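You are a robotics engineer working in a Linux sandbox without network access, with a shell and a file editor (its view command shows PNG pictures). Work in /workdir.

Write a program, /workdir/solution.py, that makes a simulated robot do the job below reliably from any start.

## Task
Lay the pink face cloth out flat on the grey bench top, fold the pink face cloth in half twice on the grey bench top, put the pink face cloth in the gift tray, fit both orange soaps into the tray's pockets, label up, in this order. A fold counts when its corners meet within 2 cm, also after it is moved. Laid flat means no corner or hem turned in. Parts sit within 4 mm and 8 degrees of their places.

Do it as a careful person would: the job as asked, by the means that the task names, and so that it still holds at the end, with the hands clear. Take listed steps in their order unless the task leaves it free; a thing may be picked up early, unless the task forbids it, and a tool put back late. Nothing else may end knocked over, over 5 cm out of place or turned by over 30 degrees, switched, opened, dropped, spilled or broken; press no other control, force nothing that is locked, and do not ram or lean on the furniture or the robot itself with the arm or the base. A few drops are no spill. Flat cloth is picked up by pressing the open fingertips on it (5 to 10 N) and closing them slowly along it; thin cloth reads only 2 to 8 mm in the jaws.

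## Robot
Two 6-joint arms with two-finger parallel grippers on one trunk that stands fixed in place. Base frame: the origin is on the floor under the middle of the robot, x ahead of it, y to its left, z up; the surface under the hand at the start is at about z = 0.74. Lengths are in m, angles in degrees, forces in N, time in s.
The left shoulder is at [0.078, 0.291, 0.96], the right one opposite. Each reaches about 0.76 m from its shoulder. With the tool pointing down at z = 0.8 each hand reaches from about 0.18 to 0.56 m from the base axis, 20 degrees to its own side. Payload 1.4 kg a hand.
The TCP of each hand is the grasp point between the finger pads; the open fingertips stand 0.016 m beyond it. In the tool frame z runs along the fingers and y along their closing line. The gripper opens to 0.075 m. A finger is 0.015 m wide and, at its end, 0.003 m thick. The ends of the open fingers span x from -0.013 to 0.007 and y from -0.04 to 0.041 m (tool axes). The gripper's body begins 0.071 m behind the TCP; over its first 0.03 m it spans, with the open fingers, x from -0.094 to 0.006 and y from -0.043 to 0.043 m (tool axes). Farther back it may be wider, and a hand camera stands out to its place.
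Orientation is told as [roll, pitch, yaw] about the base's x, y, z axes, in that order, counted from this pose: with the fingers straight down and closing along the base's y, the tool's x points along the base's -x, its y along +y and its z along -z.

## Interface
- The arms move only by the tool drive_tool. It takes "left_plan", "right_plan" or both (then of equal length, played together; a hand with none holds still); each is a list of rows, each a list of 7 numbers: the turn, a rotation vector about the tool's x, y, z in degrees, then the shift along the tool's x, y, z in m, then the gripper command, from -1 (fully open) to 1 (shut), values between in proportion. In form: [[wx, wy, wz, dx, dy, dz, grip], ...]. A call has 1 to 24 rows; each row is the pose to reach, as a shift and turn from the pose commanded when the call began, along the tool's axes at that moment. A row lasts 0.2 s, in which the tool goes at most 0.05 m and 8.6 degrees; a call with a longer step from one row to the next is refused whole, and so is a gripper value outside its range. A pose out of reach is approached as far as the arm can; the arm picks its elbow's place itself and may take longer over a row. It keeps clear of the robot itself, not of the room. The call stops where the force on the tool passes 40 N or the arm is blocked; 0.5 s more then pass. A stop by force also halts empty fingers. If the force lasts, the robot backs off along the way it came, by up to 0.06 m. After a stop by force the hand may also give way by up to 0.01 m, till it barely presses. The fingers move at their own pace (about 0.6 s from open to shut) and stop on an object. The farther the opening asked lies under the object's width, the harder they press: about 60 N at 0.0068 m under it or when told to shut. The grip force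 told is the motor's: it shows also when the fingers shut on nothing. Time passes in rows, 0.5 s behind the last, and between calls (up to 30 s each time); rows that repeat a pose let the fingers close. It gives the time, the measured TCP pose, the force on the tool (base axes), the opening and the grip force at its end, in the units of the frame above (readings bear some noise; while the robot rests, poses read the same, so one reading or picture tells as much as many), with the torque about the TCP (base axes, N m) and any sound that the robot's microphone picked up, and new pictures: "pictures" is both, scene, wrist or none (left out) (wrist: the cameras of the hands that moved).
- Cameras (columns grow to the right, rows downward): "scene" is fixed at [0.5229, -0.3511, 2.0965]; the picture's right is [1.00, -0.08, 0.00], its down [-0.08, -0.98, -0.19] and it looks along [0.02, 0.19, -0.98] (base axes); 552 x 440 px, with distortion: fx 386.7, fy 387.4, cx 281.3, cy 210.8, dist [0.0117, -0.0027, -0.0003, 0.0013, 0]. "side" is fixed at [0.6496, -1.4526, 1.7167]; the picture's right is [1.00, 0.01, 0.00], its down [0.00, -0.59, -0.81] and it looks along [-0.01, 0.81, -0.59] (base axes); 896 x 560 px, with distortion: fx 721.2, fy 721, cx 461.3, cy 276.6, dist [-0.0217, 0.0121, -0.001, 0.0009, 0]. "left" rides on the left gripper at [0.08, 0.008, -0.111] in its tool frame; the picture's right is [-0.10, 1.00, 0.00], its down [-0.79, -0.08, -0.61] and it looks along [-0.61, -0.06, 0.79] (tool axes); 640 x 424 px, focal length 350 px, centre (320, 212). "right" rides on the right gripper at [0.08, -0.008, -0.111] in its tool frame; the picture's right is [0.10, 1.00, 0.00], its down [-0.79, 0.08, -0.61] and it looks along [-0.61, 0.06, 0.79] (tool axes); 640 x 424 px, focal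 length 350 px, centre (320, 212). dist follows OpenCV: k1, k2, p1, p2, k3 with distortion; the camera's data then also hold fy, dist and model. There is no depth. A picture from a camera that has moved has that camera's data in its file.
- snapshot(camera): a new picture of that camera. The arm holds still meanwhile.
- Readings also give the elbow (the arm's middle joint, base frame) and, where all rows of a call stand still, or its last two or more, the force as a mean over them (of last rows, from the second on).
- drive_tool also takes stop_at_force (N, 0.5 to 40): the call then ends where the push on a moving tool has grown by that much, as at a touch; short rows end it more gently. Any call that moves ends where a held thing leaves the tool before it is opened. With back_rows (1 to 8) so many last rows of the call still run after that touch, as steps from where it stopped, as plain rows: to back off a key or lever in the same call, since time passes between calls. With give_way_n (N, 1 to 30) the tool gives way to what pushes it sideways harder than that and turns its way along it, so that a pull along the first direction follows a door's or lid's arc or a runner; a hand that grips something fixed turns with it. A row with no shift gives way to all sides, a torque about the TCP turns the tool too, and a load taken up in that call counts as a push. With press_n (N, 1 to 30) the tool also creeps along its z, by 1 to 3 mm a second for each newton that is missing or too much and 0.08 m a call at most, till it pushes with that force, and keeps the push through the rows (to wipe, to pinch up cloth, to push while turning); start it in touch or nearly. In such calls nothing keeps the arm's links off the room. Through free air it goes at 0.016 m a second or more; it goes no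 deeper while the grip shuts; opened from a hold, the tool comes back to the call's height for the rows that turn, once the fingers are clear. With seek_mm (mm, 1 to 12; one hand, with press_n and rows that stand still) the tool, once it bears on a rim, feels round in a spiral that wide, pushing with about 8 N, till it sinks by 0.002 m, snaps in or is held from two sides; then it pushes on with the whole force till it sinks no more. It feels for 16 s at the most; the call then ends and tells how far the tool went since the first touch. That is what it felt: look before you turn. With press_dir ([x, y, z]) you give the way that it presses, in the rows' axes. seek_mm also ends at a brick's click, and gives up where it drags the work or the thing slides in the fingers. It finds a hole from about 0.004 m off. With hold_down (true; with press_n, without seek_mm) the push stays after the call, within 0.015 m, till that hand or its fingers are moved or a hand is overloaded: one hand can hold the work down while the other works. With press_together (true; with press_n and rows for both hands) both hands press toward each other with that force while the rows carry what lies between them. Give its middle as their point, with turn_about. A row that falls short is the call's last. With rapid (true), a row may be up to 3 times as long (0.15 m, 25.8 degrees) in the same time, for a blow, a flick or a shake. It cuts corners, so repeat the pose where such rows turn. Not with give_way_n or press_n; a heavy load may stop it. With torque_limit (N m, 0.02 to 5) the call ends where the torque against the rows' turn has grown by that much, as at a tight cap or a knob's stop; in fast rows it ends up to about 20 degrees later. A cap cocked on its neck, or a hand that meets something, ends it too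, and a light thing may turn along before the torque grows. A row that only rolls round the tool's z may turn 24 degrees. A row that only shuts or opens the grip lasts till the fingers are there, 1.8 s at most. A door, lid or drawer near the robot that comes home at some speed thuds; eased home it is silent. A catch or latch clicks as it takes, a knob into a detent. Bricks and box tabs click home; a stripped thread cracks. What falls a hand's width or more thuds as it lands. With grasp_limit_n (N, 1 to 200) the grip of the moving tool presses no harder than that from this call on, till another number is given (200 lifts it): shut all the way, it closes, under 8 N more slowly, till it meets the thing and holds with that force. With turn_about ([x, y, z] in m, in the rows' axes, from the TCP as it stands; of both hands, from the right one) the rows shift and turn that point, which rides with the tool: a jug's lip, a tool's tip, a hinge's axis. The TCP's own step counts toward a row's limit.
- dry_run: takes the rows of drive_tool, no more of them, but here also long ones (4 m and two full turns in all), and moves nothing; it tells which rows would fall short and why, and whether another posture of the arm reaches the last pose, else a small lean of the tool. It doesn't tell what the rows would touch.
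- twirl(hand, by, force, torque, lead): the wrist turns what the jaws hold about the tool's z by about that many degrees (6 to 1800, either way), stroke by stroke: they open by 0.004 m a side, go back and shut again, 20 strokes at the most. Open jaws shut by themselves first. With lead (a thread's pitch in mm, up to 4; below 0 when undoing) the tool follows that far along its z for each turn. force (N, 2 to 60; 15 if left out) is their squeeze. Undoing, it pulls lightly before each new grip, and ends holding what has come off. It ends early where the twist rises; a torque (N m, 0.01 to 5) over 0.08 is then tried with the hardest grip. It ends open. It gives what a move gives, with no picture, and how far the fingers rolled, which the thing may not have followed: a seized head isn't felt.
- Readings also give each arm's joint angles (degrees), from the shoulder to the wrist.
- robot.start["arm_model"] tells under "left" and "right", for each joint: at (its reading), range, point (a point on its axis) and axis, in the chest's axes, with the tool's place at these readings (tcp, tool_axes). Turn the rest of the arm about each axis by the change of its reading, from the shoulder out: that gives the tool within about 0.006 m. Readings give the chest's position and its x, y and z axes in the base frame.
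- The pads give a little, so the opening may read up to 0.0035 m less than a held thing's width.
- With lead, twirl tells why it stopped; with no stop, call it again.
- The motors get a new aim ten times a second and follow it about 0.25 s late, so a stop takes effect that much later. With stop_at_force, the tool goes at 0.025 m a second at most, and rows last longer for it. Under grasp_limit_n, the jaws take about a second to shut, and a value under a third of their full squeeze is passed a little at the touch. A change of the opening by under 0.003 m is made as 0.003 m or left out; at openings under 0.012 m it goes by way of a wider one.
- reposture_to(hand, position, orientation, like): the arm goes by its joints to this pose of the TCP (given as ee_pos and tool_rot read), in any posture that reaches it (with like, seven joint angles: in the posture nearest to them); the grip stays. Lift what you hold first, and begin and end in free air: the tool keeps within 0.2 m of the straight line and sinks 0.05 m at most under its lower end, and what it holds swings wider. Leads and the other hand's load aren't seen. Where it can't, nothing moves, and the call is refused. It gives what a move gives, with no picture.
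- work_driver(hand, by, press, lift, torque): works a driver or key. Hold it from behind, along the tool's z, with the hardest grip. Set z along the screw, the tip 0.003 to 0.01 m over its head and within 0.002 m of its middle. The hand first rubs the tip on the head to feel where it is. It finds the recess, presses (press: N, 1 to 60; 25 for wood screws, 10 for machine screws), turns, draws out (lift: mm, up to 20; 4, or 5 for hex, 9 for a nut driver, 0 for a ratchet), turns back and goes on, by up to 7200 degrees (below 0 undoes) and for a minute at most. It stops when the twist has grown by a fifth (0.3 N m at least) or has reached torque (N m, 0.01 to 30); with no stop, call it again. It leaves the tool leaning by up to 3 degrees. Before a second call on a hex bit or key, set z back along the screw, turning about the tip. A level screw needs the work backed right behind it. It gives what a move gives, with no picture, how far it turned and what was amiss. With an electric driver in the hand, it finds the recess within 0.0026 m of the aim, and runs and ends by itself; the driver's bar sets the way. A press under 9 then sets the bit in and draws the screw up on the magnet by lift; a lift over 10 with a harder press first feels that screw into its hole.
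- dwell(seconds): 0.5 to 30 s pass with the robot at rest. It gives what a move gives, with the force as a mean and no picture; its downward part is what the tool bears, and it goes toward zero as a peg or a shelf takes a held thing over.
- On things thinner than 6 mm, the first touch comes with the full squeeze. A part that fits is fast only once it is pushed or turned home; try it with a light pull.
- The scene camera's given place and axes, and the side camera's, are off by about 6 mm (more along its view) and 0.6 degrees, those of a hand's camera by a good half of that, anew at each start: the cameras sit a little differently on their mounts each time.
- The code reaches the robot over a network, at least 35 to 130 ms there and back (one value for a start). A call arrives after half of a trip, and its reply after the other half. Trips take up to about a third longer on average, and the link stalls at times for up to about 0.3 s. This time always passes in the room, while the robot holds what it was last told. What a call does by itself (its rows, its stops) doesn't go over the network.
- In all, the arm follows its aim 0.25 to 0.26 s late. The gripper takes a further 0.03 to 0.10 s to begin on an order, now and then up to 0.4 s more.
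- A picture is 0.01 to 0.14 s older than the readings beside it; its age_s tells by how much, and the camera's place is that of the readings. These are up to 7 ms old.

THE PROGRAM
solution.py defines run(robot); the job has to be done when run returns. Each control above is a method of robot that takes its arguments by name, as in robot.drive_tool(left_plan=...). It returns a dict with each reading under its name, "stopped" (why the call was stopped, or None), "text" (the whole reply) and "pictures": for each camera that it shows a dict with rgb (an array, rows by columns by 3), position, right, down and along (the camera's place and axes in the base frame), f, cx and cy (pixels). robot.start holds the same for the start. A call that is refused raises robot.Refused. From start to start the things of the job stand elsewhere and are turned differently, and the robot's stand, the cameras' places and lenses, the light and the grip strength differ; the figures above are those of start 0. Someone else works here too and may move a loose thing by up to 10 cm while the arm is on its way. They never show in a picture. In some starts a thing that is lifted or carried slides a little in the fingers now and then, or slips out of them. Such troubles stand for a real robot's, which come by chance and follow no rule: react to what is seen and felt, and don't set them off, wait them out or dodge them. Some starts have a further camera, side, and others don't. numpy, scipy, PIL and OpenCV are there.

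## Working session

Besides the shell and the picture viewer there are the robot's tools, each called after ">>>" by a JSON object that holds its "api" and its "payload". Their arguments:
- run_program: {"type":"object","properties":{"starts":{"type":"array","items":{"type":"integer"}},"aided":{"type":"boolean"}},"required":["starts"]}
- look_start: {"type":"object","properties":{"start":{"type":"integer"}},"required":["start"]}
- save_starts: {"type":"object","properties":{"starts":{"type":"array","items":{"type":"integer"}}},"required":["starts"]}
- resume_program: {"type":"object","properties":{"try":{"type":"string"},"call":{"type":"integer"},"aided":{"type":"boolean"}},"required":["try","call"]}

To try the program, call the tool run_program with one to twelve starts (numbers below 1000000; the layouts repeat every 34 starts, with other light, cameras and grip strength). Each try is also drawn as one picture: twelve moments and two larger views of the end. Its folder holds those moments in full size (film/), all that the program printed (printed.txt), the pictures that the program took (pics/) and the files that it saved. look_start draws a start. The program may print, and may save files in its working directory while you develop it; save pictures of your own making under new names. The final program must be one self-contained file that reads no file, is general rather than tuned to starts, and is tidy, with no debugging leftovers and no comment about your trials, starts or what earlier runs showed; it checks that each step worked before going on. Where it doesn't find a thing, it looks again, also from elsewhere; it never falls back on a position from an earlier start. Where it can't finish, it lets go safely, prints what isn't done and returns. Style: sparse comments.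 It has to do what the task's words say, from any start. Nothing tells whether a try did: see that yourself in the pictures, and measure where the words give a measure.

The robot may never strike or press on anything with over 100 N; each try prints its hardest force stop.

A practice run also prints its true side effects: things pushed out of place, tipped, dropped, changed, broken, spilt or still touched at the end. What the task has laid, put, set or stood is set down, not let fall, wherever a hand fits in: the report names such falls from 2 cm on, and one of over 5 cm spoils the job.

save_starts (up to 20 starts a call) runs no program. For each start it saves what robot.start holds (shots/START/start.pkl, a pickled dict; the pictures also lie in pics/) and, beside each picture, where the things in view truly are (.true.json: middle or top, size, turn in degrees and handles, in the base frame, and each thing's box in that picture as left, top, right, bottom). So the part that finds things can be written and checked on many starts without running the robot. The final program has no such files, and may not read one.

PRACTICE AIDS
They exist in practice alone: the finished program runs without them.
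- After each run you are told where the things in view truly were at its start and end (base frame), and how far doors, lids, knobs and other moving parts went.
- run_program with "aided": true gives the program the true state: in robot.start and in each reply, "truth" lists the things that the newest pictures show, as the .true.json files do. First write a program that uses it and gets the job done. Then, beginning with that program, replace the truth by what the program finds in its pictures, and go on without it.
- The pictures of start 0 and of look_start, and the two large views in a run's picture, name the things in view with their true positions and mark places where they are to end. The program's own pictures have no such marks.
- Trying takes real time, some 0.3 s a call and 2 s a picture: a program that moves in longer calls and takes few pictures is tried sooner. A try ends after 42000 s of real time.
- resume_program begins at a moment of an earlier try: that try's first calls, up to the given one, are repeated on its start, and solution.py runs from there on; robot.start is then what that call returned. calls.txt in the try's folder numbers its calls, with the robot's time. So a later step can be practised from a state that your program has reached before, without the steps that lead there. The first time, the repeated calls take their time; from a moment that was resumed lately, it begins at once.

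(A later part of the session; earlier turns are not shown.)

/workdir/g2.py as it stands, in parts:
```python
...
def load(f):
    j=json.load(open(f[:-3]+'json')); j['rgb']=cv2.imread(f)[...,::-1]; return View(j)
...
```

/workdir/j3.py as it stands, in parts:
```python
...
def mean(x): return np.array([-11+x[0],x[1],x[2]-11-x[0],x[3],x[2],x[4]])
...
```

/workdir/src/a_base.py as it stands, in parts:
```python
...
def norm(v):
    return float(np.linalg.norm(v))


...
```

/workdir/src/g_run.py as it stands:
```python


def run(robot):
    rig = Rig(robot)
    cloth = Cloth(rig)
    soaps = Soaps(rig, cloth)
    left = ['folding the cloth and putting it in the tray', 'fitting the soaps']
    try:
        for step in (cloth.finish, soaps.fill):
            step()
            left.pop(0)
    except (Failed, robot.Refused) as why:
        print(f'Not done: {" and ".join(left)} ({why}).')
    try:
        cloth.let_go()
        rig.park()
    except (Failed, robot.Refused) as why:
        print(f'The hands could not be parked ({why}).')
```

```bash
cd /workdir && cat q.py | head -40; cat > fin.py <<'E'
import sys,re,json,itertools,math,numpy as np
np.set_printoptions(suppress=True,precision=1,linewidth=150)
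# lines: start, middle, tray yaw, corners
D={}
for l in open('finals.txt'):
    if l.strip():
        k,rest=l.split(' ',1); D[k]=json.loads(rest)
def comp(F): 
    Ba,Bx,Ca,Cx,Da,Dx=F
    return np.array([Ba,Ca-Da,(Ca+Da-Ba)/2,Bx,Dx-Cx,(Cx+Dx-Bx)/2])
out=[]
for k,(mid,yaw,c) in D.items():
    if len(sys.argv)>1 and not k.startswith(tuple(sys.argv[1:])): continue
    c=np.array(c)*1000; d=np.array(mid)*1000-c[:,:2].mean(0)
    a=math.degrees(math.atan2(d[1],d[0]))-45; a=yaw+round((a-yaw)/90)*90
    u=np.array([math.cos(math.radians(a)),math.sin(math.radians(a))]); v=np.array([-u[1],u[0]])
    top=int(c[:,2].argmax()); 
    # cyclic order: top D is next to A (bottom) and C
    opts=[[(top+s*3)%4,(top+s*2)%4,(top+s)%4,top] for s in (1,-1)]
    o=min(opts,key=lambda o:c[o[0],2]-c[o[2],2])
    P=(c[o,:2]-c[o[0],:2])@np.array([u,v]).T
    g=max(np.linalg.norm(p-q) for p,q in itertools.combinations(P,2)); adj=max(np.linalg.norm(P[i]-P[i-1]) for i in range(4))
    K=comp(np.c_[-P[1:,1],-P[1:,0]].ravel()); out.append(K)
    print(k,'max',round(g,1),'adj',round(adj,1),K,c[o,2]-740)
out=np.array(out); print(out.mean(0),out.std(0))
E
cat > finals.txt <<'E'
090_240 [[0.591,-0.212],169,[[0.636,-0.283,0.767],[0.63,-0.294,0.754],[0.636,-0.291,0.75],[0.635,-0.281,0.748]]]
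090_241 [[0.508,-0.197],-136,[[0.505,-0.281,0.766],[0.516,-0.278,0.748],[0.502,-0.289,0.748],[0.499,-0.291,0.753]]]
090_242 [[0.448,-0.209],-79,[[0.529,-0.238,0.766],[0.53,-0.255,0.756],[0.532,-0.247,0.75],[0.523,-0.241,0.748]]]
090_243 [[0.567,-0.189],-109,[[0.604,-0.264,0.769],[0.592,-0.275,0.764],[0.584,-0.282,0.748],[0.581,-0.271,0.748]]]
090_244 [[0.5,-0.25],-167,[[0.57,-0.291,0.771],[0.573,-0.303,0.757],[0.573,-0.302,0.748],[0.576,-0.279,0.748]]]
090_245 [[0.517,-0.287],-116,[[0.56,-0.36,0.771],[0.551,-0.373,0.758],[0.557,-0.369,0.751],[0.551,-0.362,0.748]]]
090_246 [[0.493,-0.353],159,[[0.526,-0.426,0.769],[0.517,-0.437,0.768],[0.515,-0.434,0.748],[0.523,-0.429,0.748]]]
090_247 [[0.561,-0.081],-146,[[0.556,-0.16,0.781],[0.549,-0.172,0.783],[0.559,-0.169,0.774],[0.552,-0.152,0.748]]]
090_248 [[0.566,-0.197],-140,[[0.571,-0.284,0.767],[0.553,-0.286,0.757],[0.56,-0.291,0.75],[0.564,-0.281,0.748]]]
090_249 [[0.491,-0.314],-78,[[0.451,-0.391,0.77],[0.439,-0.388,0.759],[0.441,-0.387,0.75],[0.454,-0.391,0.748]]]
090_250 [[0.437,-0.212],-77,[[0.507,-0.255,0.768],[0.512,-0.267,0.761],[0.509,-0.271,0.75],[0.504,-0.259,0.748]]]
090_251 [[0.536,-0.145],-79,[[0.598,-0.193,0.782],[0.597,-0.205,0.759],[0.617,-0.189,0.754],[0.599,-0.174,0.748]]]
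E
python3 fin.py; grep -h "^ST" runs/089_start1210/log.txt runs/089_start1213/log.txt
```

```text
import re,glob,sys,numpy as np
def nums(s): return [float(x) for x in re.findall(r'-?\d+\.?\d*',s)]
def rows(runs):
  out=[]
  for r in runs:
    for f in sorted(glob.glob(f'runs/{r}_start*/log.txt')):
        c=dict(name=f.split('/')[1].replace('_start','_'),notes=[]); ph=None
        for l in open(f):
            l=l.rstrip().replace('np.float64','')
            if l in('FOLD1','FOLD2','STOW'): ph=l
            if l.startswith(('NOTE','SHAKE','SLIDE')) or 'stopped in' in l: c['notes'].append((ph or '-')[-1]+':'+l.replace('NOTE ','').strip(" |['")[:12])
            if l.startswith('ST '):
                t=l.split()[1]; n=nums(l.split(t)[1].replace('B-A','').replace('C-D',''))
                if t=='fold1': c['f1']=np.array(n[:4])
                elif 'max=' in l and (t=='fold2' or t not in c or t=='stow'): c[t]=np.array(n[:6]); c[t+'m']=n[6]; c[t+'z']=n[7:11]
            if l.startswith('BED'): c['bed']=nums(l)
            if ph=='STOW' and l.startswith('  pinch'): c['w']=float(re.search(r'w=([\d.]+)',l)[1])*1000; c['ez']=nums(l.split('e=')[1])[2]
            if ph=='STOW' and l.startswith('  gauge'): c['g']=nums(l)
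            if ph=='STOW' and l.startswith('  LEVEL'): c['lev']=nums(l)[1:]
        out.append(c)
  return out
f=lambda v:' '.join(f'{int(round(x)):3d}' for x in v)
if __name__=='__main__':
  R=rows(sys.argv[1:])
  for c in R:
    if 'stow' in c: print(c['name'],'f1',f(c['f1']),'|f2',f(c['fold2']),f"m{c['fold2m']:.0f}",'|d',f(c['stow']-c['fold2']),f"M{c['stowm']:.0f}",'|held',f(c['held']),f"w{c['w']:.1f} ez{c['ez']:.0f} ar{c['bed'][4]:.3f}",*c['notes'])
    else: print(c['name'],'f1',f(c.get('f1',[])),'|f2',f(c.get('fold2',[])),*c['notes'])
  S=[c for c in R if 'stow' in c and c['stowm']<35]
  for k,v in (('f1',[c['f1'] for c in S]),('f2',[c['fold2'] for c in S]),('d',[c['stow']-c['fold2'] for c in S]),('fin',[c['stow'] for c in S]),('bed',[c['bed'][:4] for c in S])):
    print(k.ljust(4),np.round(np.mean(v,0),1).tolist(),np.round(np.std(v,0),1).tolist())
  v=np.array([c['stow'] for c in S]); CD=v[:,2:4]-v[:,4:6]; CB=v[:,2:4]-v[:,0:2]
  print('fin CD',CD.mean(0).round(1),CD.std(0).round(1),'CB',CB.mean(0).round(1),CB.std(0).round(1),'ok',sum(c['stowm']<=20 for c in S),'of',len(R))
090_240 max 13.9 adj 12.5 [  2.9  -3.8  -2.    9.6 -11.9   2.9] [ 8. 10. 14. 27.]
090_241 max 21.4 adj 17.8 [ -1.8   3.   -3.1  17.7 -11.3   6.8] [ 8.  8. 13. 26.]
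090_242 max 17.0 adj 17.0 [  7.7  -2.3   1.5   7.6 -16.9   2.8] [ 8. 10. 16. 26.]
090_243 max 26.9 adj 24.0 [  6.4  -7.8  12.4   9.4 -14.3 -11.7] [ 8.  8. 24. 29.]
090_244 max 24.2 adj 23.2 [ -8.1   0.2  -4.4  21.7 -12.4   5.7] [ 8.  8. 17. 31.]
090_245 max 15.8 adj 15.8 [  8.5  -2.4   1.8   3.7 -15.6   0.2] [ 8. 11. 18. 31.]
090_246 max 14.2 adj 14.2 [ -5.7  -4.5   2.3   7.5 -13.5  -0.9] [ 8.  8. 28. 29.]
090_247 max 20.2 adj 18.4 [-18.   -6.    2.9  -3.7  12.5   5.6] [34.  8. 41. 43.]
090_248 max 18.1 adj 18.1 [  5.1 -10.   -0.8   9.5 -15.1  -0.6] [ 8. 10. 17. 27.]
090_249 max 15.3 adj 13.6 [ -6.6  -5.4  -0.   11.9 -11.1   2.5] [ 8. 10. 19. 30.]
090_250 max 16.1 adj 13.0 [  2.2   2.2   3.8  12.8 -12.8  -3.2] [ 8. 10. 21. 28.]
090_251 max 31.1 adj 25.6 [ 14.8  -3.3 -13.6  18.2 -11.6  15.2] [ 8. 14. 19. 42.]
[  0.6  -3.3   0.1  10.5 -11.2   2.1] [8.6 3.7 5.8 6.5 7.4 6.2]
ST prepat1 B-A[1, -11] C-D[5, -15] z [3, 15, 17, 3] A [466, 18] D [431, 274] top 24 t=105
ST patted1 B-A[1, -11] C-D[8, -13] z [3, 12, 14, 3] A [466, 17] D [431, 274] top 24 t=117
ST fold1 B-A[1, -11] C-D[8, -13] z [3, 12, 14, 3] A [466, 17] D [431, 274] top 24 t=123
ST prepat2 B[-11, 1] C[-9, 1] D[3, 1] max=14 z [3, 8, 23, 23] A [-45, -457] top 45 t=168
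ST patted2 B[-11, 0] C[-9, 0] D[3, -1] max=14 z [3, 8, 22, 23] A [-39, -452] top 45 t=180
ST fold2 B[-11, -1] C[-9, 0] D[3, -1] max=14 z [3, 8, 22, 23] A [-18, -453] top 45 t=185
STOW
ST held B[-7, 0] C[-16, 3] D[-14, -2] max=16 z [8, 15, 26, 36] A [4, -457] top 49 t=208
ST down B[-6, 1] C[-14, 3] D[-10, -2] max=14 z [31, 39, 51, 60] A [-328, -512] top 70 t=220
ST stow B[-10, 1] C[-9, 1] D[7, -9] max=20 z [8, 9, 19, 30] A [-369, -506] top 45 t=233
ST prepat1 B-A[-4, -17] C-D[12, -18] z [3, 17, 16, 3] A [473, 6] D [460, 264] top 24 t=131
ST patted1 B-A[-3, -17] C-D[14, -18] z [3, 13, 15, 3] A [472, 4] D [459, 265] top 24 t=143
ST fold1 B-A[-3, -17] C-D[14, -18] z [3, 13, 15, 3] A [472, 4] D [459, 265] top 24 t=149
ST prepat2 B[-17, 4] C[-9, -6] D[-7, 9] max=17 z [3, 9, 16, 24] A [-4, -471] top 46 t=195
ST patted2 B[-16, 3] C[-8, -7] D[-8, 6] max=16 z [3, 8, 16, 23] A [-5, -470] top 46 t=207
ST fold2 B[-16, 3] C[-8, -7] D[-8, 6] max=16 z [3, 8, 16, 23] A [1, -470] top 46 t=213
STOW
ST held B[-4, 3] C[-25, -4] D[-19, 4] max=25 z [6, 12, 36, 40] A [6, -477] top 50 t=238
ST down B[-4, 1] C[-21, -6] D[-15, 0] max=21 z [36, 44, 71, 73] A [93, -717] top 77 t=252
ST stow B[-14, 6] C[-7, -8] D[-4, -1] max=16 z [8, 8, 18, 27] A [55, -714] top 45 t=265
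```

```bash
cd /workdir && cat l18.py | head -30; ls shots | tr '\n' ' '; cat shots/18/pics/*scene.true.json 2>/dev/null | head -c 2500; ls shots/18 shots/18/pics
```

```text
exec(''.join(open(f'src/{n}.py').read() for n in ('a_base','b_vision','c_rig','d_things','e_cloth','f_soap'))+'\ndef log(*a): pass\n')
class O:
    def __init__(s,q): s.q=q
    def quad(s): return s.q
job=Cloth(None); job.tray=tray=level_pose([0.61,0.133],0.772,-43)
def sq(near,a):
    u=heading(a); v=left_of(u); return np.array([near+x*u+y*v for x,y in ((0,CLOTH/2),(0,-CLOTH/2),(CLOTH,-CLOTH/2),(CLOTH,CLOTH/2))])
for a in (0,10,20):
  for near in ((0.22,0.37),(0.24,0.37),(0.24,0.39),(0.26,0.39),(0.26,0.41),(0.28,0.41),(0.26,0.35),(0.28,0.35),(0.3,0.37)):
    job.near=np.array(near); job.ahead=heading(a); q=sq(job.near,a)
    pts=np.array([q[i]+f*(q[(i+1)%4]-q[i]) for i in range(4) for f in np.linspace(0,1,20)])
    gap=np.linalg.norm(np.maximum(abs(job.in_tray(pts))-TRAY[:2],0),axis=1).min()
    sp=job.near_corners(O(q))
    far=max(norm(job.lay_stop(h,0.34,0)[0]-base_of(h)[:2]) for h in HANDS)
    print(a,near,'gap',round(gap,3),sp and {h:round(pitch_of(s.R)) for h,s in sp.items()},'far',round(far,2))
s=Soaps(None)
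for p in ((0.439,0.045),(0.482,-0.02)):
  for k in (0,1):
    s.seated={k}; r=s.plan(level_pose(p,0.764,-56),tray); print(p,k,r and (r[0],r[2:],np.round(r[1][1],2).tolist()))
0 1 10 11 12 13 14 15 16 17 18 19 2 20 21 22 23 24 25 26 27 28 29 3 30 31 32 33 36 38 39 4 44 5 500 501 502 503 504 505 506 507 508 509 510 511 512 513 514 515 516 517 518 519 53 6 63 7 8 9 {"time_s": 0.0, "things": [{"name": "pink face cloth", "centre": [0.242, 0.672, 0.758], "corners": [[0.162, 0.574, 0.745], [0.369, 0.7, 0.759], [0.286, 0.744, 0.757], [0.14, 0.649, 0.749]], "top_z": 0.792, "own_corners": [[0.217, 0.686, 0.743], [0.162, 0.574, 0.745], [0.208, 0.58, 0.764], [0.345, 0.669, 0.744]], "lies_open": 0.37, "box": [194, 329, 263, 375]}, {"name": "grey bench top", "top": [0.583, 0.329, 0.74], "size": [1.18, 0.78], "yaw": -45.0}, {"name": "gift tray", "top": [0.588, 0.155, 0.745], "size": [0.194, 0.194], "yaw": -43.0}, {"name": "wooden gift tray", "centre": [0.61, 0.133, 0.756], "size": [0.268, 0.206, 0.032], "yaw": -43.0, "tilt": 0, "foot_top_z": [0.74, 0.772], "box": [208, 140, 271, 215]}, {"name": "lemongrass guest soap", "centre": [0.439, 0.045, 0.754], "size": [0.052, 0.04, 0.02], "yaw": -56.0, "tilt": 0, "foot_top_z": [0.744, 0.764], "box": [281, 177, 292, 191]}, {"name": "lemongrass guest soap", "centre": [0.482, -0.02, 0.754], "size": [0.052, 0.04, 0.02], "yaw": -56.0, "tilt": 0, "foot_top_z": [0.744, 0.764], "box": [282, 159, 293, 173]}, {"name": "white soap tray", "centre": [0.46, 0.013, 0.744], "size": [0.17, 0.066, 0.008], "yaw": -56.0, "tilt": 0, "foot_top_z": [0.74, 0.748], "box": [278, 155, 296, 197]}]}shots/18:
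pics
start.pkl

shots/18/pics:
000_left.json
000_left.png
000_left.true.json
000_right.json
000_right.png
000_right.true.json
000_scene.json
000_scene.png
000_scene.true.json
000_side.json
000_side.png
000_side.true.json
```

>>> {"api": "look_start", "payload": {"start": 18}}

```text
time_s: 0.0
left_ee_pos: [0.2624, 0.3805, 1.0233]
left_tool_rot: [-0.2, -0.1, -0.7]
left_wrist_force: [-0.3, -0.7, 0.1]
left_torque: [0.0, -0.02, -0.02]
left_width: 0.075
left_finger_force: 0.0
left_joint angles: [-18.1, -2.2, 0.0, 96.9, 85.3, 89.8, -18.9]
left_elbow: [0.069, 0.3031, 1.2241]
right_ee_pos: [0.3164, -0.3467, 0.9583]
right_tool_rot: [-0.4, 0.9, -0.5]
right_wrist_force: [0.2, -0.2, 1.2]
right_torque: [0.0, -0.03, 0.0]
right_width: 0.075
right_finger_force: 0.1
right_joint angles: [-8.6, 7.9, 0.0, 101.2, 71.8, 90.5, -8.1]
right_elbow: [0.116, -0.308, 1.2211]
chest position: [-0.0, -0.0001, 0.9601]
chest axes: [[1.0, 0.0, 0.0], [0.0, 1.0, 0.0], [0.0, 0.0, 1.0]]
pictures: runs/091_start18/pics/000_scene.png, runs/091_start18/pics/000_right.png, runs/091_start18/pics/000_left.png, runs/091_start18/pics/000_side.png
```

View /workdir/runs/091_start18/pics/000_scene.png

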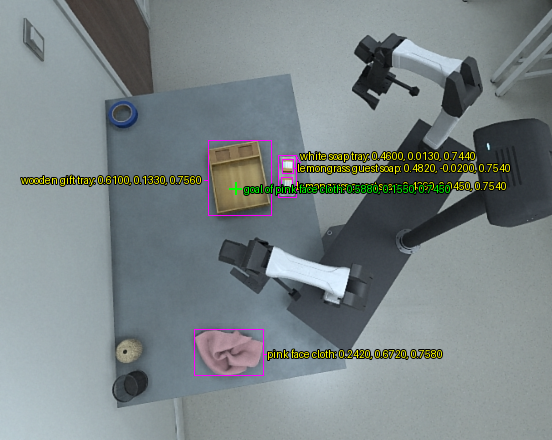

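View /workdir/runs/091_start18/pics/000_side.png

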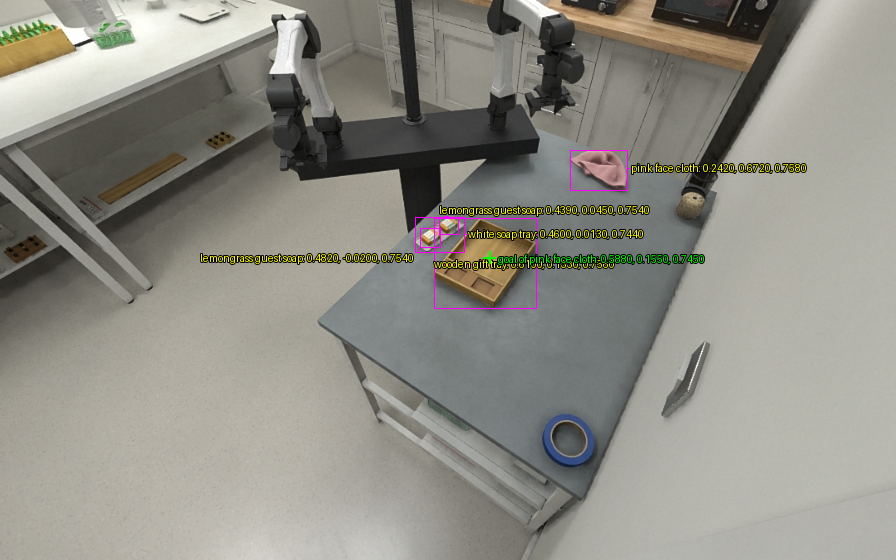

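```bash
cd /workdir && python3 - <<'E'
import json,glob
for k in range(34):
    T={}
    for f in glob.glob(f'shots/{k}/pics/000_s*.true.json'):
        for t in json.load(open(f))['things']: T[t['name']]=t
    b=T['grey bench top']; w=T['wooden gift tray']; c=T['pink face cloth']; s=T['white soap tray']
    print(k,'bench',b['top'][:2],b['yaw'],'tray',w['centre'][:2],w['yaw'],'cloth',c['centre'][:2],'dish',s['centre'][:2])
E
```

```text
0 bench [0.595, -0.13] -90.0 tray [0.521, -0.184] 151.0 cloth [0.621, 0.231] dish [0.275, -0.274]
1 bench [0.545, -0.18] -90.0 tray [0.406, -0.315] -84.0 cloth [0.524, 0.221] dish [0.24, -0.32]
2 bench [0.595, -0.13] -90.0 tray [0.54, -0.198] 169.0 cloth [0.692, 0.328] dish [0.277, -0.274]
3 bench [0.545, -0.18] -90.0 tray [0.475, -0.211] -136.0 cloth [0.609, 0.209] dish [0.24, -0.295]
4 bench [0.545, -0.18] -90.0 tray [0.444, -0.238] -79.0 cloth [0.625, 0.208] dish [0.239, -0.306]
5 bench [0.595, -0.03] -90.0 tray [0.547, -0.215] -109.0 cloth [0.594, 0.407] dish [0.295, -0.142]
6 bench [0.545, -0.18] -90.0 tray [0.459, -0.257] -167.0 cloth [0.563, 0.284] dish [0.227, -0.264]
7 bench [0.545, -0.13] -90.0 tray [0.499, -0.31] -116.0 cloth [0.592, 0.236] dish [0.244, -0.261]
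8 bench [0.545, -0.18] -90.0 tray [0.452, -0.33] 159.0 cloth [0.598, 0.228] dish [0.23, -0.323]
9 bench [0.595, -0.03] -90.0 tray [0.527, -0.076] -146.0 cloth [0.583, 0.406] dish [0.285, -0.144]
10 bench [0.595, -0.03] -90.0 tray [0.534, -0.204] -140.0 cloth [0.613, 0.449] dish [0.279, -0.167]
11 bench [0.595, -0.18] -90.0 tray [0.495, -0.323] -78.0 cloth [0.587, 0.236] dish [0.295, -0.319]
12 bench [0.545, -0.08] -90.0 tray [0.431, -0.242] -77.0 cloth [0.586, 0.335] dish [0.236, -0.192]
13 bench [0.645, -0.13] -90.0 tray [0.527, -0.177] -79.0 cloth [0.623, 0.338] dish [0.325, -0.219]
14 bench [0.645, -0.23] -90.0 tray [0.578, -0.39] 135.0 cloth [0.64, 0.214] dish [0.329, -0.334]
15 bench [0.545, -0.08] -90.0 tray [0.446, -0.144] -107.0 cloth [0.576, 0.357] dish [0.247, -0.21]
16 bench [0.595, -0.23] -90.0 tray [0.502, -0.452] -158.0 cloth [0.574, 0.228] dish [0.29, -0.37]
17 bench [0.595, -0.23] -90.0 tray [0.513, -0.35] -177.0 cloth [0.605, 0.187] dish [0.297, -0.347]
18 bench [0.583, 0.329] -45.0 tray [0.61, 0.133] -43.0 cloth [0.242, 0.672] dish [0.46, 0.013]
19 bench [0.595, -0.03] -90.0 tray [0.488, -0.251] 72.0 cloth [0.591, 0.442] dish [0.285, -0.17]
20 bench [0.595, -0.18] -90.0 tray [0.473, -0.296] -90.0 cloth [0.581, 0.247] dish [0.274, -0.3]
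21 bench [0.545, -0.13] -90.0 tray [0.495, -0.313] -108.0 cloth [0.557, 0.273] dish [0.235, -0.251]
22 bench [0.545, -0.13] -90.0 tray [0.459, -0.32] 144.0 cloth [0.577, 0.281] dish [0.24, -0.27]
23 bench [0.595, -0.23] -90.0 tray [0.523, -0.386] -137.0 cloth [0.656, 0.208] dish [0.285, -0.365]
24 bench [0.545, -0.08] -90.0 tray [0.487, -0.13] -164.0 cloth [0.573, 0.309] dish [0.232, -0.204]
25 bench [0.545, -0.08] -90.0 tray [0.463, -0.247] -176.0 cloth [0.635, 0.331] dish [0.247, -0.222]
26 bench [0.545, -0.18] -90.0 tray [0.422, -0.36] 76.0 cloth [0.571, 0.231] dish [0.234, -0.317]
27 bench [0.545, -0.18] -90.0 tray [0.458, -0.272] -113.0 cloth [0.587, 0.232] dish [0.236, -0.299]
28 bench [0.645, -0.03] -90.0 tray [0.558, -0.226] 106.0 cloth [0.61, 0.4] dish [0.344, -0.146]
29 bench [0.545, -0.23] -90.0 tray [0.42, -0.436] 90.0 cloth [0.549, 0.19] dish [0.233, -0.344]
30 bench [0.545, -0.18] -90.0 tray [0.452, -0.372] 103.0 cloth [0.565, 0.276] dish [0.238, -0.303]
31 bench [0.545, -0.03] -90.0 tray [0.458, -0.142] -106.0 cloth [0.588, 0.396] dish [0.246, -0.171]
32 bench [0.545, -0.13] -90.0 tray [0.481, -0.244] 162.0 cloth [0.489, 0.306] dish [0.248, -0.265]
33 bench [0.545, -0.13] -90.0 tray [0.445, -0.273] -119.0 cloth [0.558, 0.271] dish [0.223, -0.274]
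```

```bash
cd /workdir && sed -i '/^s=Soaps/,$d' l18.py && time python3 l18.py; grep -n "self.near\|self.ahead\|self.place" src/*.py | grep -v "^src/x" | cut -c1-170
```

```text
0 (0.22, 0.37) gap 0.029 None far 0.76
0 (0.24, 0.37) gap 0.014 None far 0.78
0 (0.24, 0.39) gap 0.028 None far 0.79
0 (0.26, 0.39) gap 0.013 None far 0.81
0 (0.26, 0.41) gap 0.027 None far 0.82
0 (0.28, 0.41) gap 0.012 None far 0.83
0 (0.26, 0.35) gap 0.0 None far 0.78
0 (0.28, 0.35) gap 0.0 None far 0.79
0 (0.3, 0.37) gap 0.0 None far 0.82
10 (0.22, 0.37) gap 0.048 None far 0.82
10 (0.24, 0.37) gap 0.033 None far 0.84
10 (0.24, 0.39) gap 0.047 None far 0.85
10 (0.26, 0.39) gap 0.032 None far 0.86
10 (0.26, 0.41) gap 0.046 None far 0.88
10 (0.28, 0.41) gap 0.032 None far 0.89
10 (0.26, 0.35) gap 0.005 None far 0.83
10 (0.28, 0.35) gap 0.0 None far 0.85
10 (0.3, 0.37) gap 0.0 None far 0.88
20 (0.22, 0.37) gap 0.074 None far 0.88
20 (0.24, 0.37) gap 0.06 None far 0.89
20 (0.24, 0.39) gap 0.074 None far 0.9
20 (0.26, 0.39) gap 0.063 None far 0.92
20 (0.26, 0.41) gap 0.081 None far 0.93
20 (0.28, 0.41) gap 0.075 None far 0.94
20 (0.26, 0.35) gap 0.032 None far 0.89
20 (0.28, 0.35) gap 0.018 None far 0.9
20 (0.3, 0.37) gap 0.03 None far 0.93
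src/e_cloth.py:75:        self.near = np.array([0.31, 0.15])
src/e_cloth.py:76:        self.ahead = np.array([1.0, 0.0])
src/e_cloth.py:77:        self.spine = left_of(self.ahead)
src/e_cloth.py:81:        return self.near + x * self.ahead + y * left_of(self.ahead)
src/e_cloth.py:90:        self.near[1] = np.clip(edge + 0.2, 0.15, 0.26)
src/e_cloth.py:277:        return self.place(0.025 + x, SIGN[hand] * (CLOTH / 2 - 0.018)), z
src/e_cloth.py:284:            square = wrap(bearing(left_of(self.ahead)) - bearing(side))
src/e_cloth.py:332:        self.doubled = 2 * [self.place(0, SIGN[h] * CLOTH / 2) for h in doubled]
src/e_cloth.py:347:                    to = self.place(x, y)
src/e_cloth.py:351:                        cost = (norm(to - self.place(0.04, 0.13 * sign)) ** 2
src/e_cloth.py:352:                                + norm(end - self.place(0.04, -0.13 * sign)) ** 2
src/e_cloth.py:353:                                + 20 * min((end - self.near) @ self.ahead + 0.03, 0) ** 2)
src/e_cloth.py:362:                to = self.place(x, y)
src/e_cloth.py:366:                             + 20 * unit(way) @ corner.inward + 250 * (corner.xy - outline.centre) @ self.ahead
src/e_cloth.py:411:        base, near = base_of(hand)[:2], self.place(0, 0.05 * SIGN[hand] - 0.03)
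src/e_cloth.py:412:        far = near + 0.22 * self.ahead
src/e_cloth.py:437:            if outline.is_flat() and self.near_corners(outline):
src/e_cloth.py:455:        quad = np.roll(quad, -int(np.argmin((quad + np.roll(quad, -1, 0)) @ (self.ahead if ahead is None else ahead))), 0)
src/e_cloth.py:471:        if norm((quad[0] + quad[1]) / 2 - self.near) > 0.07 or u @ self.ahead < 0.95:
src/e_cloth.py:575:        spots = self.near_corners(outline)
src/e_cloth.py:615:            return self.slide(quad, self.place(0.09, 0))
src/e_cloth.py:688:            return self.slide(quad, self.place(0.06, -0.07))
real	0m0.333s
user	0m0.453s
sys	0m0.036s
```

```bash
cd /workdir && grep -n "DEV" src/e_cloth.py src/f_soap.py src/c_rig.py src/g_run.py | cut -c1-190; cat strip.py
```

```text
src/e_cloth.py:91:        dev_outline(outline)  #DEV
src/e_cloth.py:98:        log('  sight', hand, None if change is None else (change * 1000).round(), (self.shift[hand] * 1000).round(), DBG.pop('match', ''))  #DEV
src/e_cloth.py:155:        log(f'  gauge {hand[0]} in={off @ spot.inward * 1000:.1f} side={off @ left_of(spot.inward) * 1000:.1f} level={level * 1000:.1f}')  #DEV
src/e_cloth.py:165:            log('  level' if abs(errors[hand]) < 0.007 else 'NOTE level', hand, round(1000 * errors[hand], 1), round(1000 * self.lift[hand], 1))  #DEV
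src/e_cloth.py:179:            dev_show(rig, list(spots), 'touch')  #DEV
src/e_cloth.py:203:                log('NOTE again')  #DEV
src/e_cloth.py:208:            if layers == 4: bias = VAR.get('bias', bias)  #DEV
src/e_cloth.py:211:                log(f'  LEVEL {hand[0]} layers={layers} bench={(bench[hand] - BENCH) * 1000:.1f} step={(cloth[hand] - bench[hand]) * 1000:.1f} trim={math.degrees(spot.trim
src/e_cloth.py:218:        dev_show(rig, list(spots), 'pinch')  #DEV
src/e_cloth.py:222:            dev_show(rig, slack, 'regrip')  #DEV
src/e_cloth.py:228:        dev_show(self.rig, list(ways), 'carry')  #DEV
src/e_cloth.py:249:        if NOW[0] > VAR['cap']: raise TimeoutError  #DEV
src/e_cloth.py:254:            log('NOTE cut short', why)  #DEV
src/e_cloth.py:309:        log('LAY', 'corner' if spots['left'].inward is None else 'edge', *[s.mark.round(2) for s in spots.values()])  #DEV
src/e_cloth.py:324:            log('NOTE thin corner')  #DEV
src/e_cloth.py:329:            log('NOTE doubled')  #DEV
src/e_cloth.py:337:            log('NOTE lay lost')  #DEV
src/e_cloth.py:387:        log('PULL', hand, spot.mark, to)  #DEV
src/e_cloth.py:408:        log('SHAKE', hand, spot.at, on_bed)  #DEV
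src/e_cloth.py:424:        log('  holds', [round(h[0]) for h in holds], [round(h[0]) for h in hems])  #DEV
src/e_cloth.py:497:        dev_phase(self, 'open', len(pins) % 2 + 1)  #DEV
src/e_cloth.py:499:        dev_phase(self, 'swept', len(pins) % 2 + 1)  #DEV
src/e_cloth.py:503:        dev_pat(self, 'prepat', pins)  #DEV
src/e_cloth.py:508:        dev_pat(self, 'patted', pins)  #DEV
src/e_cloth.py:517:        log('  SPAN', [s and round(1000 * s, 1) for s in spans], 0)  #DEV
src/e_cloth.py:547:            log('  ASIDE', round(1000 * swing), (seen @ side * 1000).round(), round(1000 * aside))  #DEV
src/e_cloth.py:556:            dev_track('lay', self, *VAR['uv'])  #DEV
src/e_cloth.py:562:                dev_phase(self, 'low', layers)  #DEV
src/e_cloth.py:565:                dev_phase(self, 'pin', layers)  #DEV
src/e_cloth.py:572:        log('FOLD1')  #DEV
src/e_cloth.py:574:        dev_order(quad); VAR['uv'] = u, v  #DEV
src/e_cloth.py:585:            log('BITE', hand, round(1000 * grip @ u), round(1000 * grip @ v), self.rig.width(hand))  #DEV
src/e_cloth.py:602:        log('DRIFT', round(1000 * (ahead[0] - ahead[1]), 1))  #DEV
src/e_cloth.py:607:        log('FOLD2')  #DEV
src/e_cloth.py:610:        VAR['uv'] = u, v  #DEV
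src/e_cloth.py:631:            log('NOTE thin', rig.width(hand))  #DEV
src/e_cloth.py:641:        log('SLIDE', quad.mean(0), to)  #DEV
src/e_cloth.py:677:        log('  plans', [(round(c), round(pitch_of(R)), t) for c, R, t in plans])  #DEV
src/e_cloth.py:682:        log('STOW')  #DEV
src/e_cloth.py:708:        log('  tray', None if seen is None else (seen[0] - self.tray[0] - shift) * 1000, DBG); DBG.clear()  #DEV
src/e_cloth.py:711:        rig.stay([hand], pictures='wrist'); dev_state('held', u, v)  #DEV
src/e_cloth.py:713:            log('NOTE thin', rig.width(hand))  #DEV
src/e_cloth.py:721:        log('  tray now', None if now is None else (now[0] - self.tray[0]) * 1000, DBG); DBG.clear()  #DEV
src/e_cloth.py:723:            log('NOTE tray moved', now[0] - self.tray[0])  #DEV
src/e_cloth.py:726:        if VAR.get('watch'): return VAR['watch'](self, down, end, bite)  #DEV
src/e_cloth.py:729:            rig.stay([hand], pictures='wrist'); dev_state('down', self.spine, left_of(self.spine))  #DEV
src/e_cloth.py:733:            rig.stay([hand], pictures='wrist')  #DEV
src/e_cloth.py:734:            VAR['landed'] = end, self.tray if seen is None else (seen[0] - np.r_[self.shift[hand], 0], seen[1])  #DEV
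src/e_cloth.py:741:        dev_state('fold1', *VAR['uv'])  #DEV
src/e_cloth.py:747:            dev_state('fold2', self.spine, left_of(self.spine))  #DEV
src/e_cloth.py:756:            dev_state('stow', self.spine, left_of(self.spine)); dev_tray(self, outline)  #DEV
src/f_soap.py:52:        log('SURVEY', NOW[0], tray[0], round(bearing(tray[1][:, 0])), [s[0] for s in soaps], DBG); DBG.clear()  #DEV
src/f_soap.py:84:        dev_show(self.rig, hand, 'bring')  #DEV
src/f_soap.py:96:            log('  soap', guess[0], DBG, None if found is None else dev_pose(found)); DBG.clear()  #DEV
src/f_soap.py:123:            log('  at soap', dev_pose(within(rig.pose(hand), seen or soap)), 'want', dev_pose(held), DBG); DBG.clear()  #DEV
src/f_soap.py:129:        dev_show(rig, hand, 'grip')  #DEV
src/f_soap.py:143:        log('  held', None if seen is None else dev_pose(within(pose, seen)), DBG); DBG.clear()  #DEV
src/f_soap.py:156:        log('  tray', None if tray is None else dev_pose(tray), DBG); DBG.clear()  #DEV
src/f_soap.py:177:            log(f'  MISFIT {off * 1000} {yaw:.1f} {tilt:.1f} | {dev_misfit()}')  #DEV
src/f_soap.py:192:                dev_show(rig, hand, 'lower')  #DEV
src/f_soap.py:205:        dev_show(rig, hand, 'down')  #DEV
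src/f_soap.py:213:            log('  SEATED?', DBG); DBG.clear()  #DEV
src/f_soap.py:216:        log(f'  SEATED {off * 1000} {yaw:.1f} {tilt:.1f} | {dev_misfit()}', DBG); DBG.clear()  #DEV
src/f_soap.py:224:        log('SETOUT', hand, round(yaw), round(pitch_of(R)))  #DEV
src/f_soap.py:236:            log('TIP', on_edge(soap), DBG, [(s['centre'], s['tilt']) for s in TRUTH.get('soaps', [])]); DBG.clear()  #DEV
src/f_soap.py:246:        log('PLAN', hand, grasp, seat)  #DEV
src/f_soap.py:249:            log('NOTE missed')  #DEV
src/f_soap.py:252:        log('  LABEL' if upright else 'NOTE no label', DBG); DBG.clear()  #DEV
src/f_soap.py:270:            log('NOTE cut short', why)  #DEV
src/c_rig.py:84:        if 'fall short' in text: log('  | DRY', text[:200])  #DEV
src/c_rig.py:106:            dev_reply(self.reply)  #DEV
src/c_rig.py:205:                dev_show(self, hand, 'reposture')  #DEV
src/c_rig.py:227:        dev_reply(reply)  #DEV
import re
s=''.join(open(f'src/{n}.py').read() for n in ('a_base','b_vision','c_rig','d_things','e_cloth','f_soap','g_run'))
s='\n'.join(l for l in s.split('\n') if '#DEV' not in l)
s=re.sub(r'\n+(# -{20})',r'\n\n\n\1',s); s=re.sub(r'\n{4,}','\n\n\n',s).rstrip()+'\n'
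assert not re.search(r'\b(VAR|DBG|log\(|dev_|NOW|TRUTH)',s.replace('np.log(','')),re.findall(r'.*\b(?:VAR|DBG|log\(|dev_|NOW|TRUTH).*',s)
open('solution.py','w').write(s); compile(s,'solution.py','exec'); print(len(s.split('\n')),'lines')
```

```bash
cd /workdir && awk '/^FOLD1/,/^SURVEY/' runs/089_start1210/log.txt | grep -v "^  carry\|^  touch\|^  sight" | cut -c1-210 | head -70
```

```text
FOLD1
  level left 2.0 -0.6
  level right -0.3 1.9
  gauge l in=-0.5 side=-0.8 level=2.3
  gauge r in=-0.8 side=4.1 level=2.7
  LEVEL l layers=1 bench=1.9 step=1.5 trim=-3.0
  LEVEL r layers=1 bench=4.4 step=1.9 trim=-2.5
  pinch   t=80 l p=[0.324 0.249 0.759] e=[-2.7 -0.8  2.8] rot=[  7. -14. -92.] F=[-6. -0. 15.] w=0.0037 ff=54.2
  pinch   t=80 r p=[0.324 0.035 0.761] e=[-8.9 -0.7  3.1] rot=[ -7. -14.  92.] F=[-6. -6. 11.] w=0.0038 ff=55.0
BITE left 35 -22 0.0037
BITE right 35 27 0.0038
  ASIDE 2 [ 6. 19.] 5
TR lay L tip [319, 235, 60] C [312, 255, 63] D [442, 281, 3] sh [-22, -9] | R tip [325, 32, 62] B [316, -1, 61] A [452, 14, 3] sh [1, 6] top 73
  ASIDE 2 [11. 11.] 10
  SPAN [np.float64(132.8), np.float64(133.0)] 0
TR lay L tip [365, 241, 68] C [358, 260, 71] D [442, 281, 3] sh [-24, -4] | R tip [388, 37, 71] B [379, 5, 70] A [452, 14, 3] sh [-1, 11] top 81
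  ASIDE 4 [12. 13.] 13
  SPAN [np.float64(134.4), np.float64(131.4)] 0
TR lay L tip [364, 246, 68] C [357, 265, 71] D [442, 281, 3] sh [-24, -1] | R tip [389, 41, 71] B [381, 7, 70] A [452, 14, 3] sh [-3, 14] top 81
  ASIDE 2 [13.  8.] 10
  SPAN [np.float64(131.1), np.float64(124.2)] 0
TR lay L tip [389, 249, 43] C [383, 268, 46] D [442, 281, 3] sh [-25, -4] | R tip [412, 44, 47] B [403, 12, 46] A [452, 14, 3] sh [-2, 11] top 57
  ASIDE 2 [10.  7.] 9
  SPAN [np.float64(128.8), np.float64(124.6)] 0
TR lay L tip [397, 245, 41] C [390, 267, 44] D [442, 281, 3] sh [-25, -5] | R tip [412, 39, 41] B [402, 7, 41] A [452, 14, 3] sh [-2, 9] top 55
ST prepat1 B-A[1, -11] C-D[5, -15] z [3, 15, 17, 3] A [466, 18] D [431, 274] top 24 t=105
ST patted1 B-A[1, -11] C-D[8, -13] z [3, 12, 14, 3] A [466, 17] D [431, 274] top 24 t=117
LOOK t=123/220 area=0.50 angles=[97, 98, 86, 100] open=0.51 top=0.764 oc=[[0.427, 0.275, 0.743], [0.435, 0.262, 0.754], [0.467, 0.007, 0.752], [0.466, 0.018, 0.743]]
ST fold1 B-A[1, -11] C-D[8, -13] z [3, 12, 14, 3] A [466, 17] D [431, 274] top 24 t=123
FOLD2
DRIFT 1.7
  level left -2.5 -3.2
  gauge l in=0.3 side=0.2 level=6.3
  LEVEL l layers=2 bench=-0.7 step=3.8 trim=-3.4
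  pinch   t=151 l p=[0.384 0.244 0.756] e=[-1.1  8.2  2.7] rot=[-17.  -0.   6.] F=[-0.  3. 14.] w=0.0076 ff=21.7
  ASIDE 0 [-4.] -1
TR lay L tip [409, 52, 97] C [457, 60, 111] D [449, 69, 94] sh [-15, -3] | R tip [156, -552, 170] B [465, -57, 12] A [465, -46, 3] sh [-13, 2] top 124
  ASIDE 0 [-2.] 0
  SPAN [np.float64(135.5)] 0
TR lay L tip [412, 12, 70] C [459, 21, 84] D [451, 31, 67] sh [-14, -5] | R tip [156, -552, 170] B [465, -57, 12] A [465, -47, 3] sh [-13, 2] top 97
  ASIDE 0 [-4.] -1
  SPAN [np.float64(133.8)] 0
TR lay L tip [413, 0, 52] C [461, 9, 66] D [452, 18, 49] sh [-14, -6] | R tip [156, -552, 170] B [465, -57, 12] A [465, -47, 3] sh [-13, 2] top 82
ST prepat2 B[-11, 1] C[-9, 1] D[3, 1] max=14 z [3, 8, 23, 23] A [-45, -457] top 45 t=168
ST patted2 B[-11, 0] C[-9, 0] D[3, -1] max=14 z [3, 8, 22, 23] A [-39, -452] top 45 t=180
LOOK t=185/330 area=0.26 angles=[100, 91, 99, 94] open=0.27 top=0.785 oc=[[0.454, 0.029, 0.763], [0.454, 0.017, 0.762], [0.455, 0.015, 0.748], [0.453, 0.026, 0.743]]
ST fold2 B[-11, -1] C[-9, 0] D[3, -1] max=14 z [3, 8, 22, 23] A [-18, -453] top 45 t=185
STOW
  plans [(16, 6, 90), (7, 6, 180), (64, 6, 270)]
  tray [ 2.192 -8.29  -0.215] {'rough': 1.48, 'tray': [1.0]}
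  level right -3.3 -1.5
  gauge r in=-2.0 side=1.5 level=11.8
  LEVEL r layers=4 bench=1.0 step=10.0 trim=0.8
  pinch   t=207 r p=[0.434 0.054 0.758] e=[ 4.8 -6.1  5.8] rot=[41. -4.  2.] F=[-5. -7. 14.] w=0.0105 ff=52.2
ST held B[-7, 0] C[-16, 3] D[-14, -2] max=16 z [8, 15, 26, 36] A [4, -457] top 49 t=208
  tray now None {'rough': 0.43, 'follow': (0.64, 0.7)}
ST down B[-6, 1] C[-14, 3] D[-10, -2] max=14 z [31, 39, 51, 60] A [-328, -512] top 70 t=220
LOOK t=233/443 area=0.25 angles=[101, 97, 98, 115] open=0.26 top=0.785 oc=[[0.545, -0.315, 0.77], [0.537, -0.332, 0.759], [0.537, -0.333, 0.749], [0.537, -0.323, 0.748]]
ST stow B[-10, 1] C[-9, 1] D[7, -9] max=20 z [8, 9, 19, 30] A [-369, -506] top 45 t=233
BED along -73.0 70.0 across -68.0 69.0 area 0.253 overhang -0.021 tray [ 0.485 -0.288]
SURVEY 232.6 [ 0.485 -0.288  0.772] -90 [array([ 0.278, -0.328,  0.754]), array([ 0.294, -0.252,  0.754])] {'rough': 1.15, 'tray': (1.15, 0.8025300855577179), 'soaps': [0.43, 0.4, 0.02]}
```

```bash
cd /workdir && ls runs/090_start244/pics | grep png | tr '\n' ' ' ; ls runs/090_start243/pics | grep scene.png | tr '\n' ' '; ls runs/090_start251/pics | grep scene.png | tr '\n' ' '
```

```text
000_left.png 000_right.png 000_scene.png 000_side.png 003_scene.png 005_left.png 010_left.png 023_scene.png 027_left.png 027_right.png 030_left.png 030_right.png 036_left.png 036_right.png 041_left.png 041_right.png 059_scene.png 063_left.png 063_right.png 067_left.png 067_right.png 073_left.png 073_right.png 076_left.png 076_right.png 082_left.png 082_right.png 089_left.png 089_right.png 093_left.png 093_right.png 096_left.png 096_right.png 101_left.png 101_right.png 105_left.png 105_right.png 123_scene.png 125_left.png 129_left.png 132_left.png 135_left.png 137_left.png 141_left.png 147_left.png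 156_left.png 159_left.png 162_left.png 180_scene.png 182_right.png 184_right.png 189_right.png 195_right.png 202_scene.png 215_scene.png 217_right.png 220_right.png 224_right.png 227_right.png 229_right.png 231_right.png 232_right.png 234_right.png 240_scene.png 242_right.png 247_right.png 249_right.png 251_right.png 254_right.png 257_right.png 260_right.png 261_right.png 263_right.png 000_scene.png 003_scene.png 023_scene.png 042_scene.png 070_scene.png 132_scene.png 187_scene.png 209_scene.png 222_scene.png 249_scene.png 000_scene.png 003_scene.png 022_scene.png 041_scene.png 071_scene.png 132_scene.png 188_scene.png 209_scene.png 222_scene.png 329_scene.png 356_scene.png 
```

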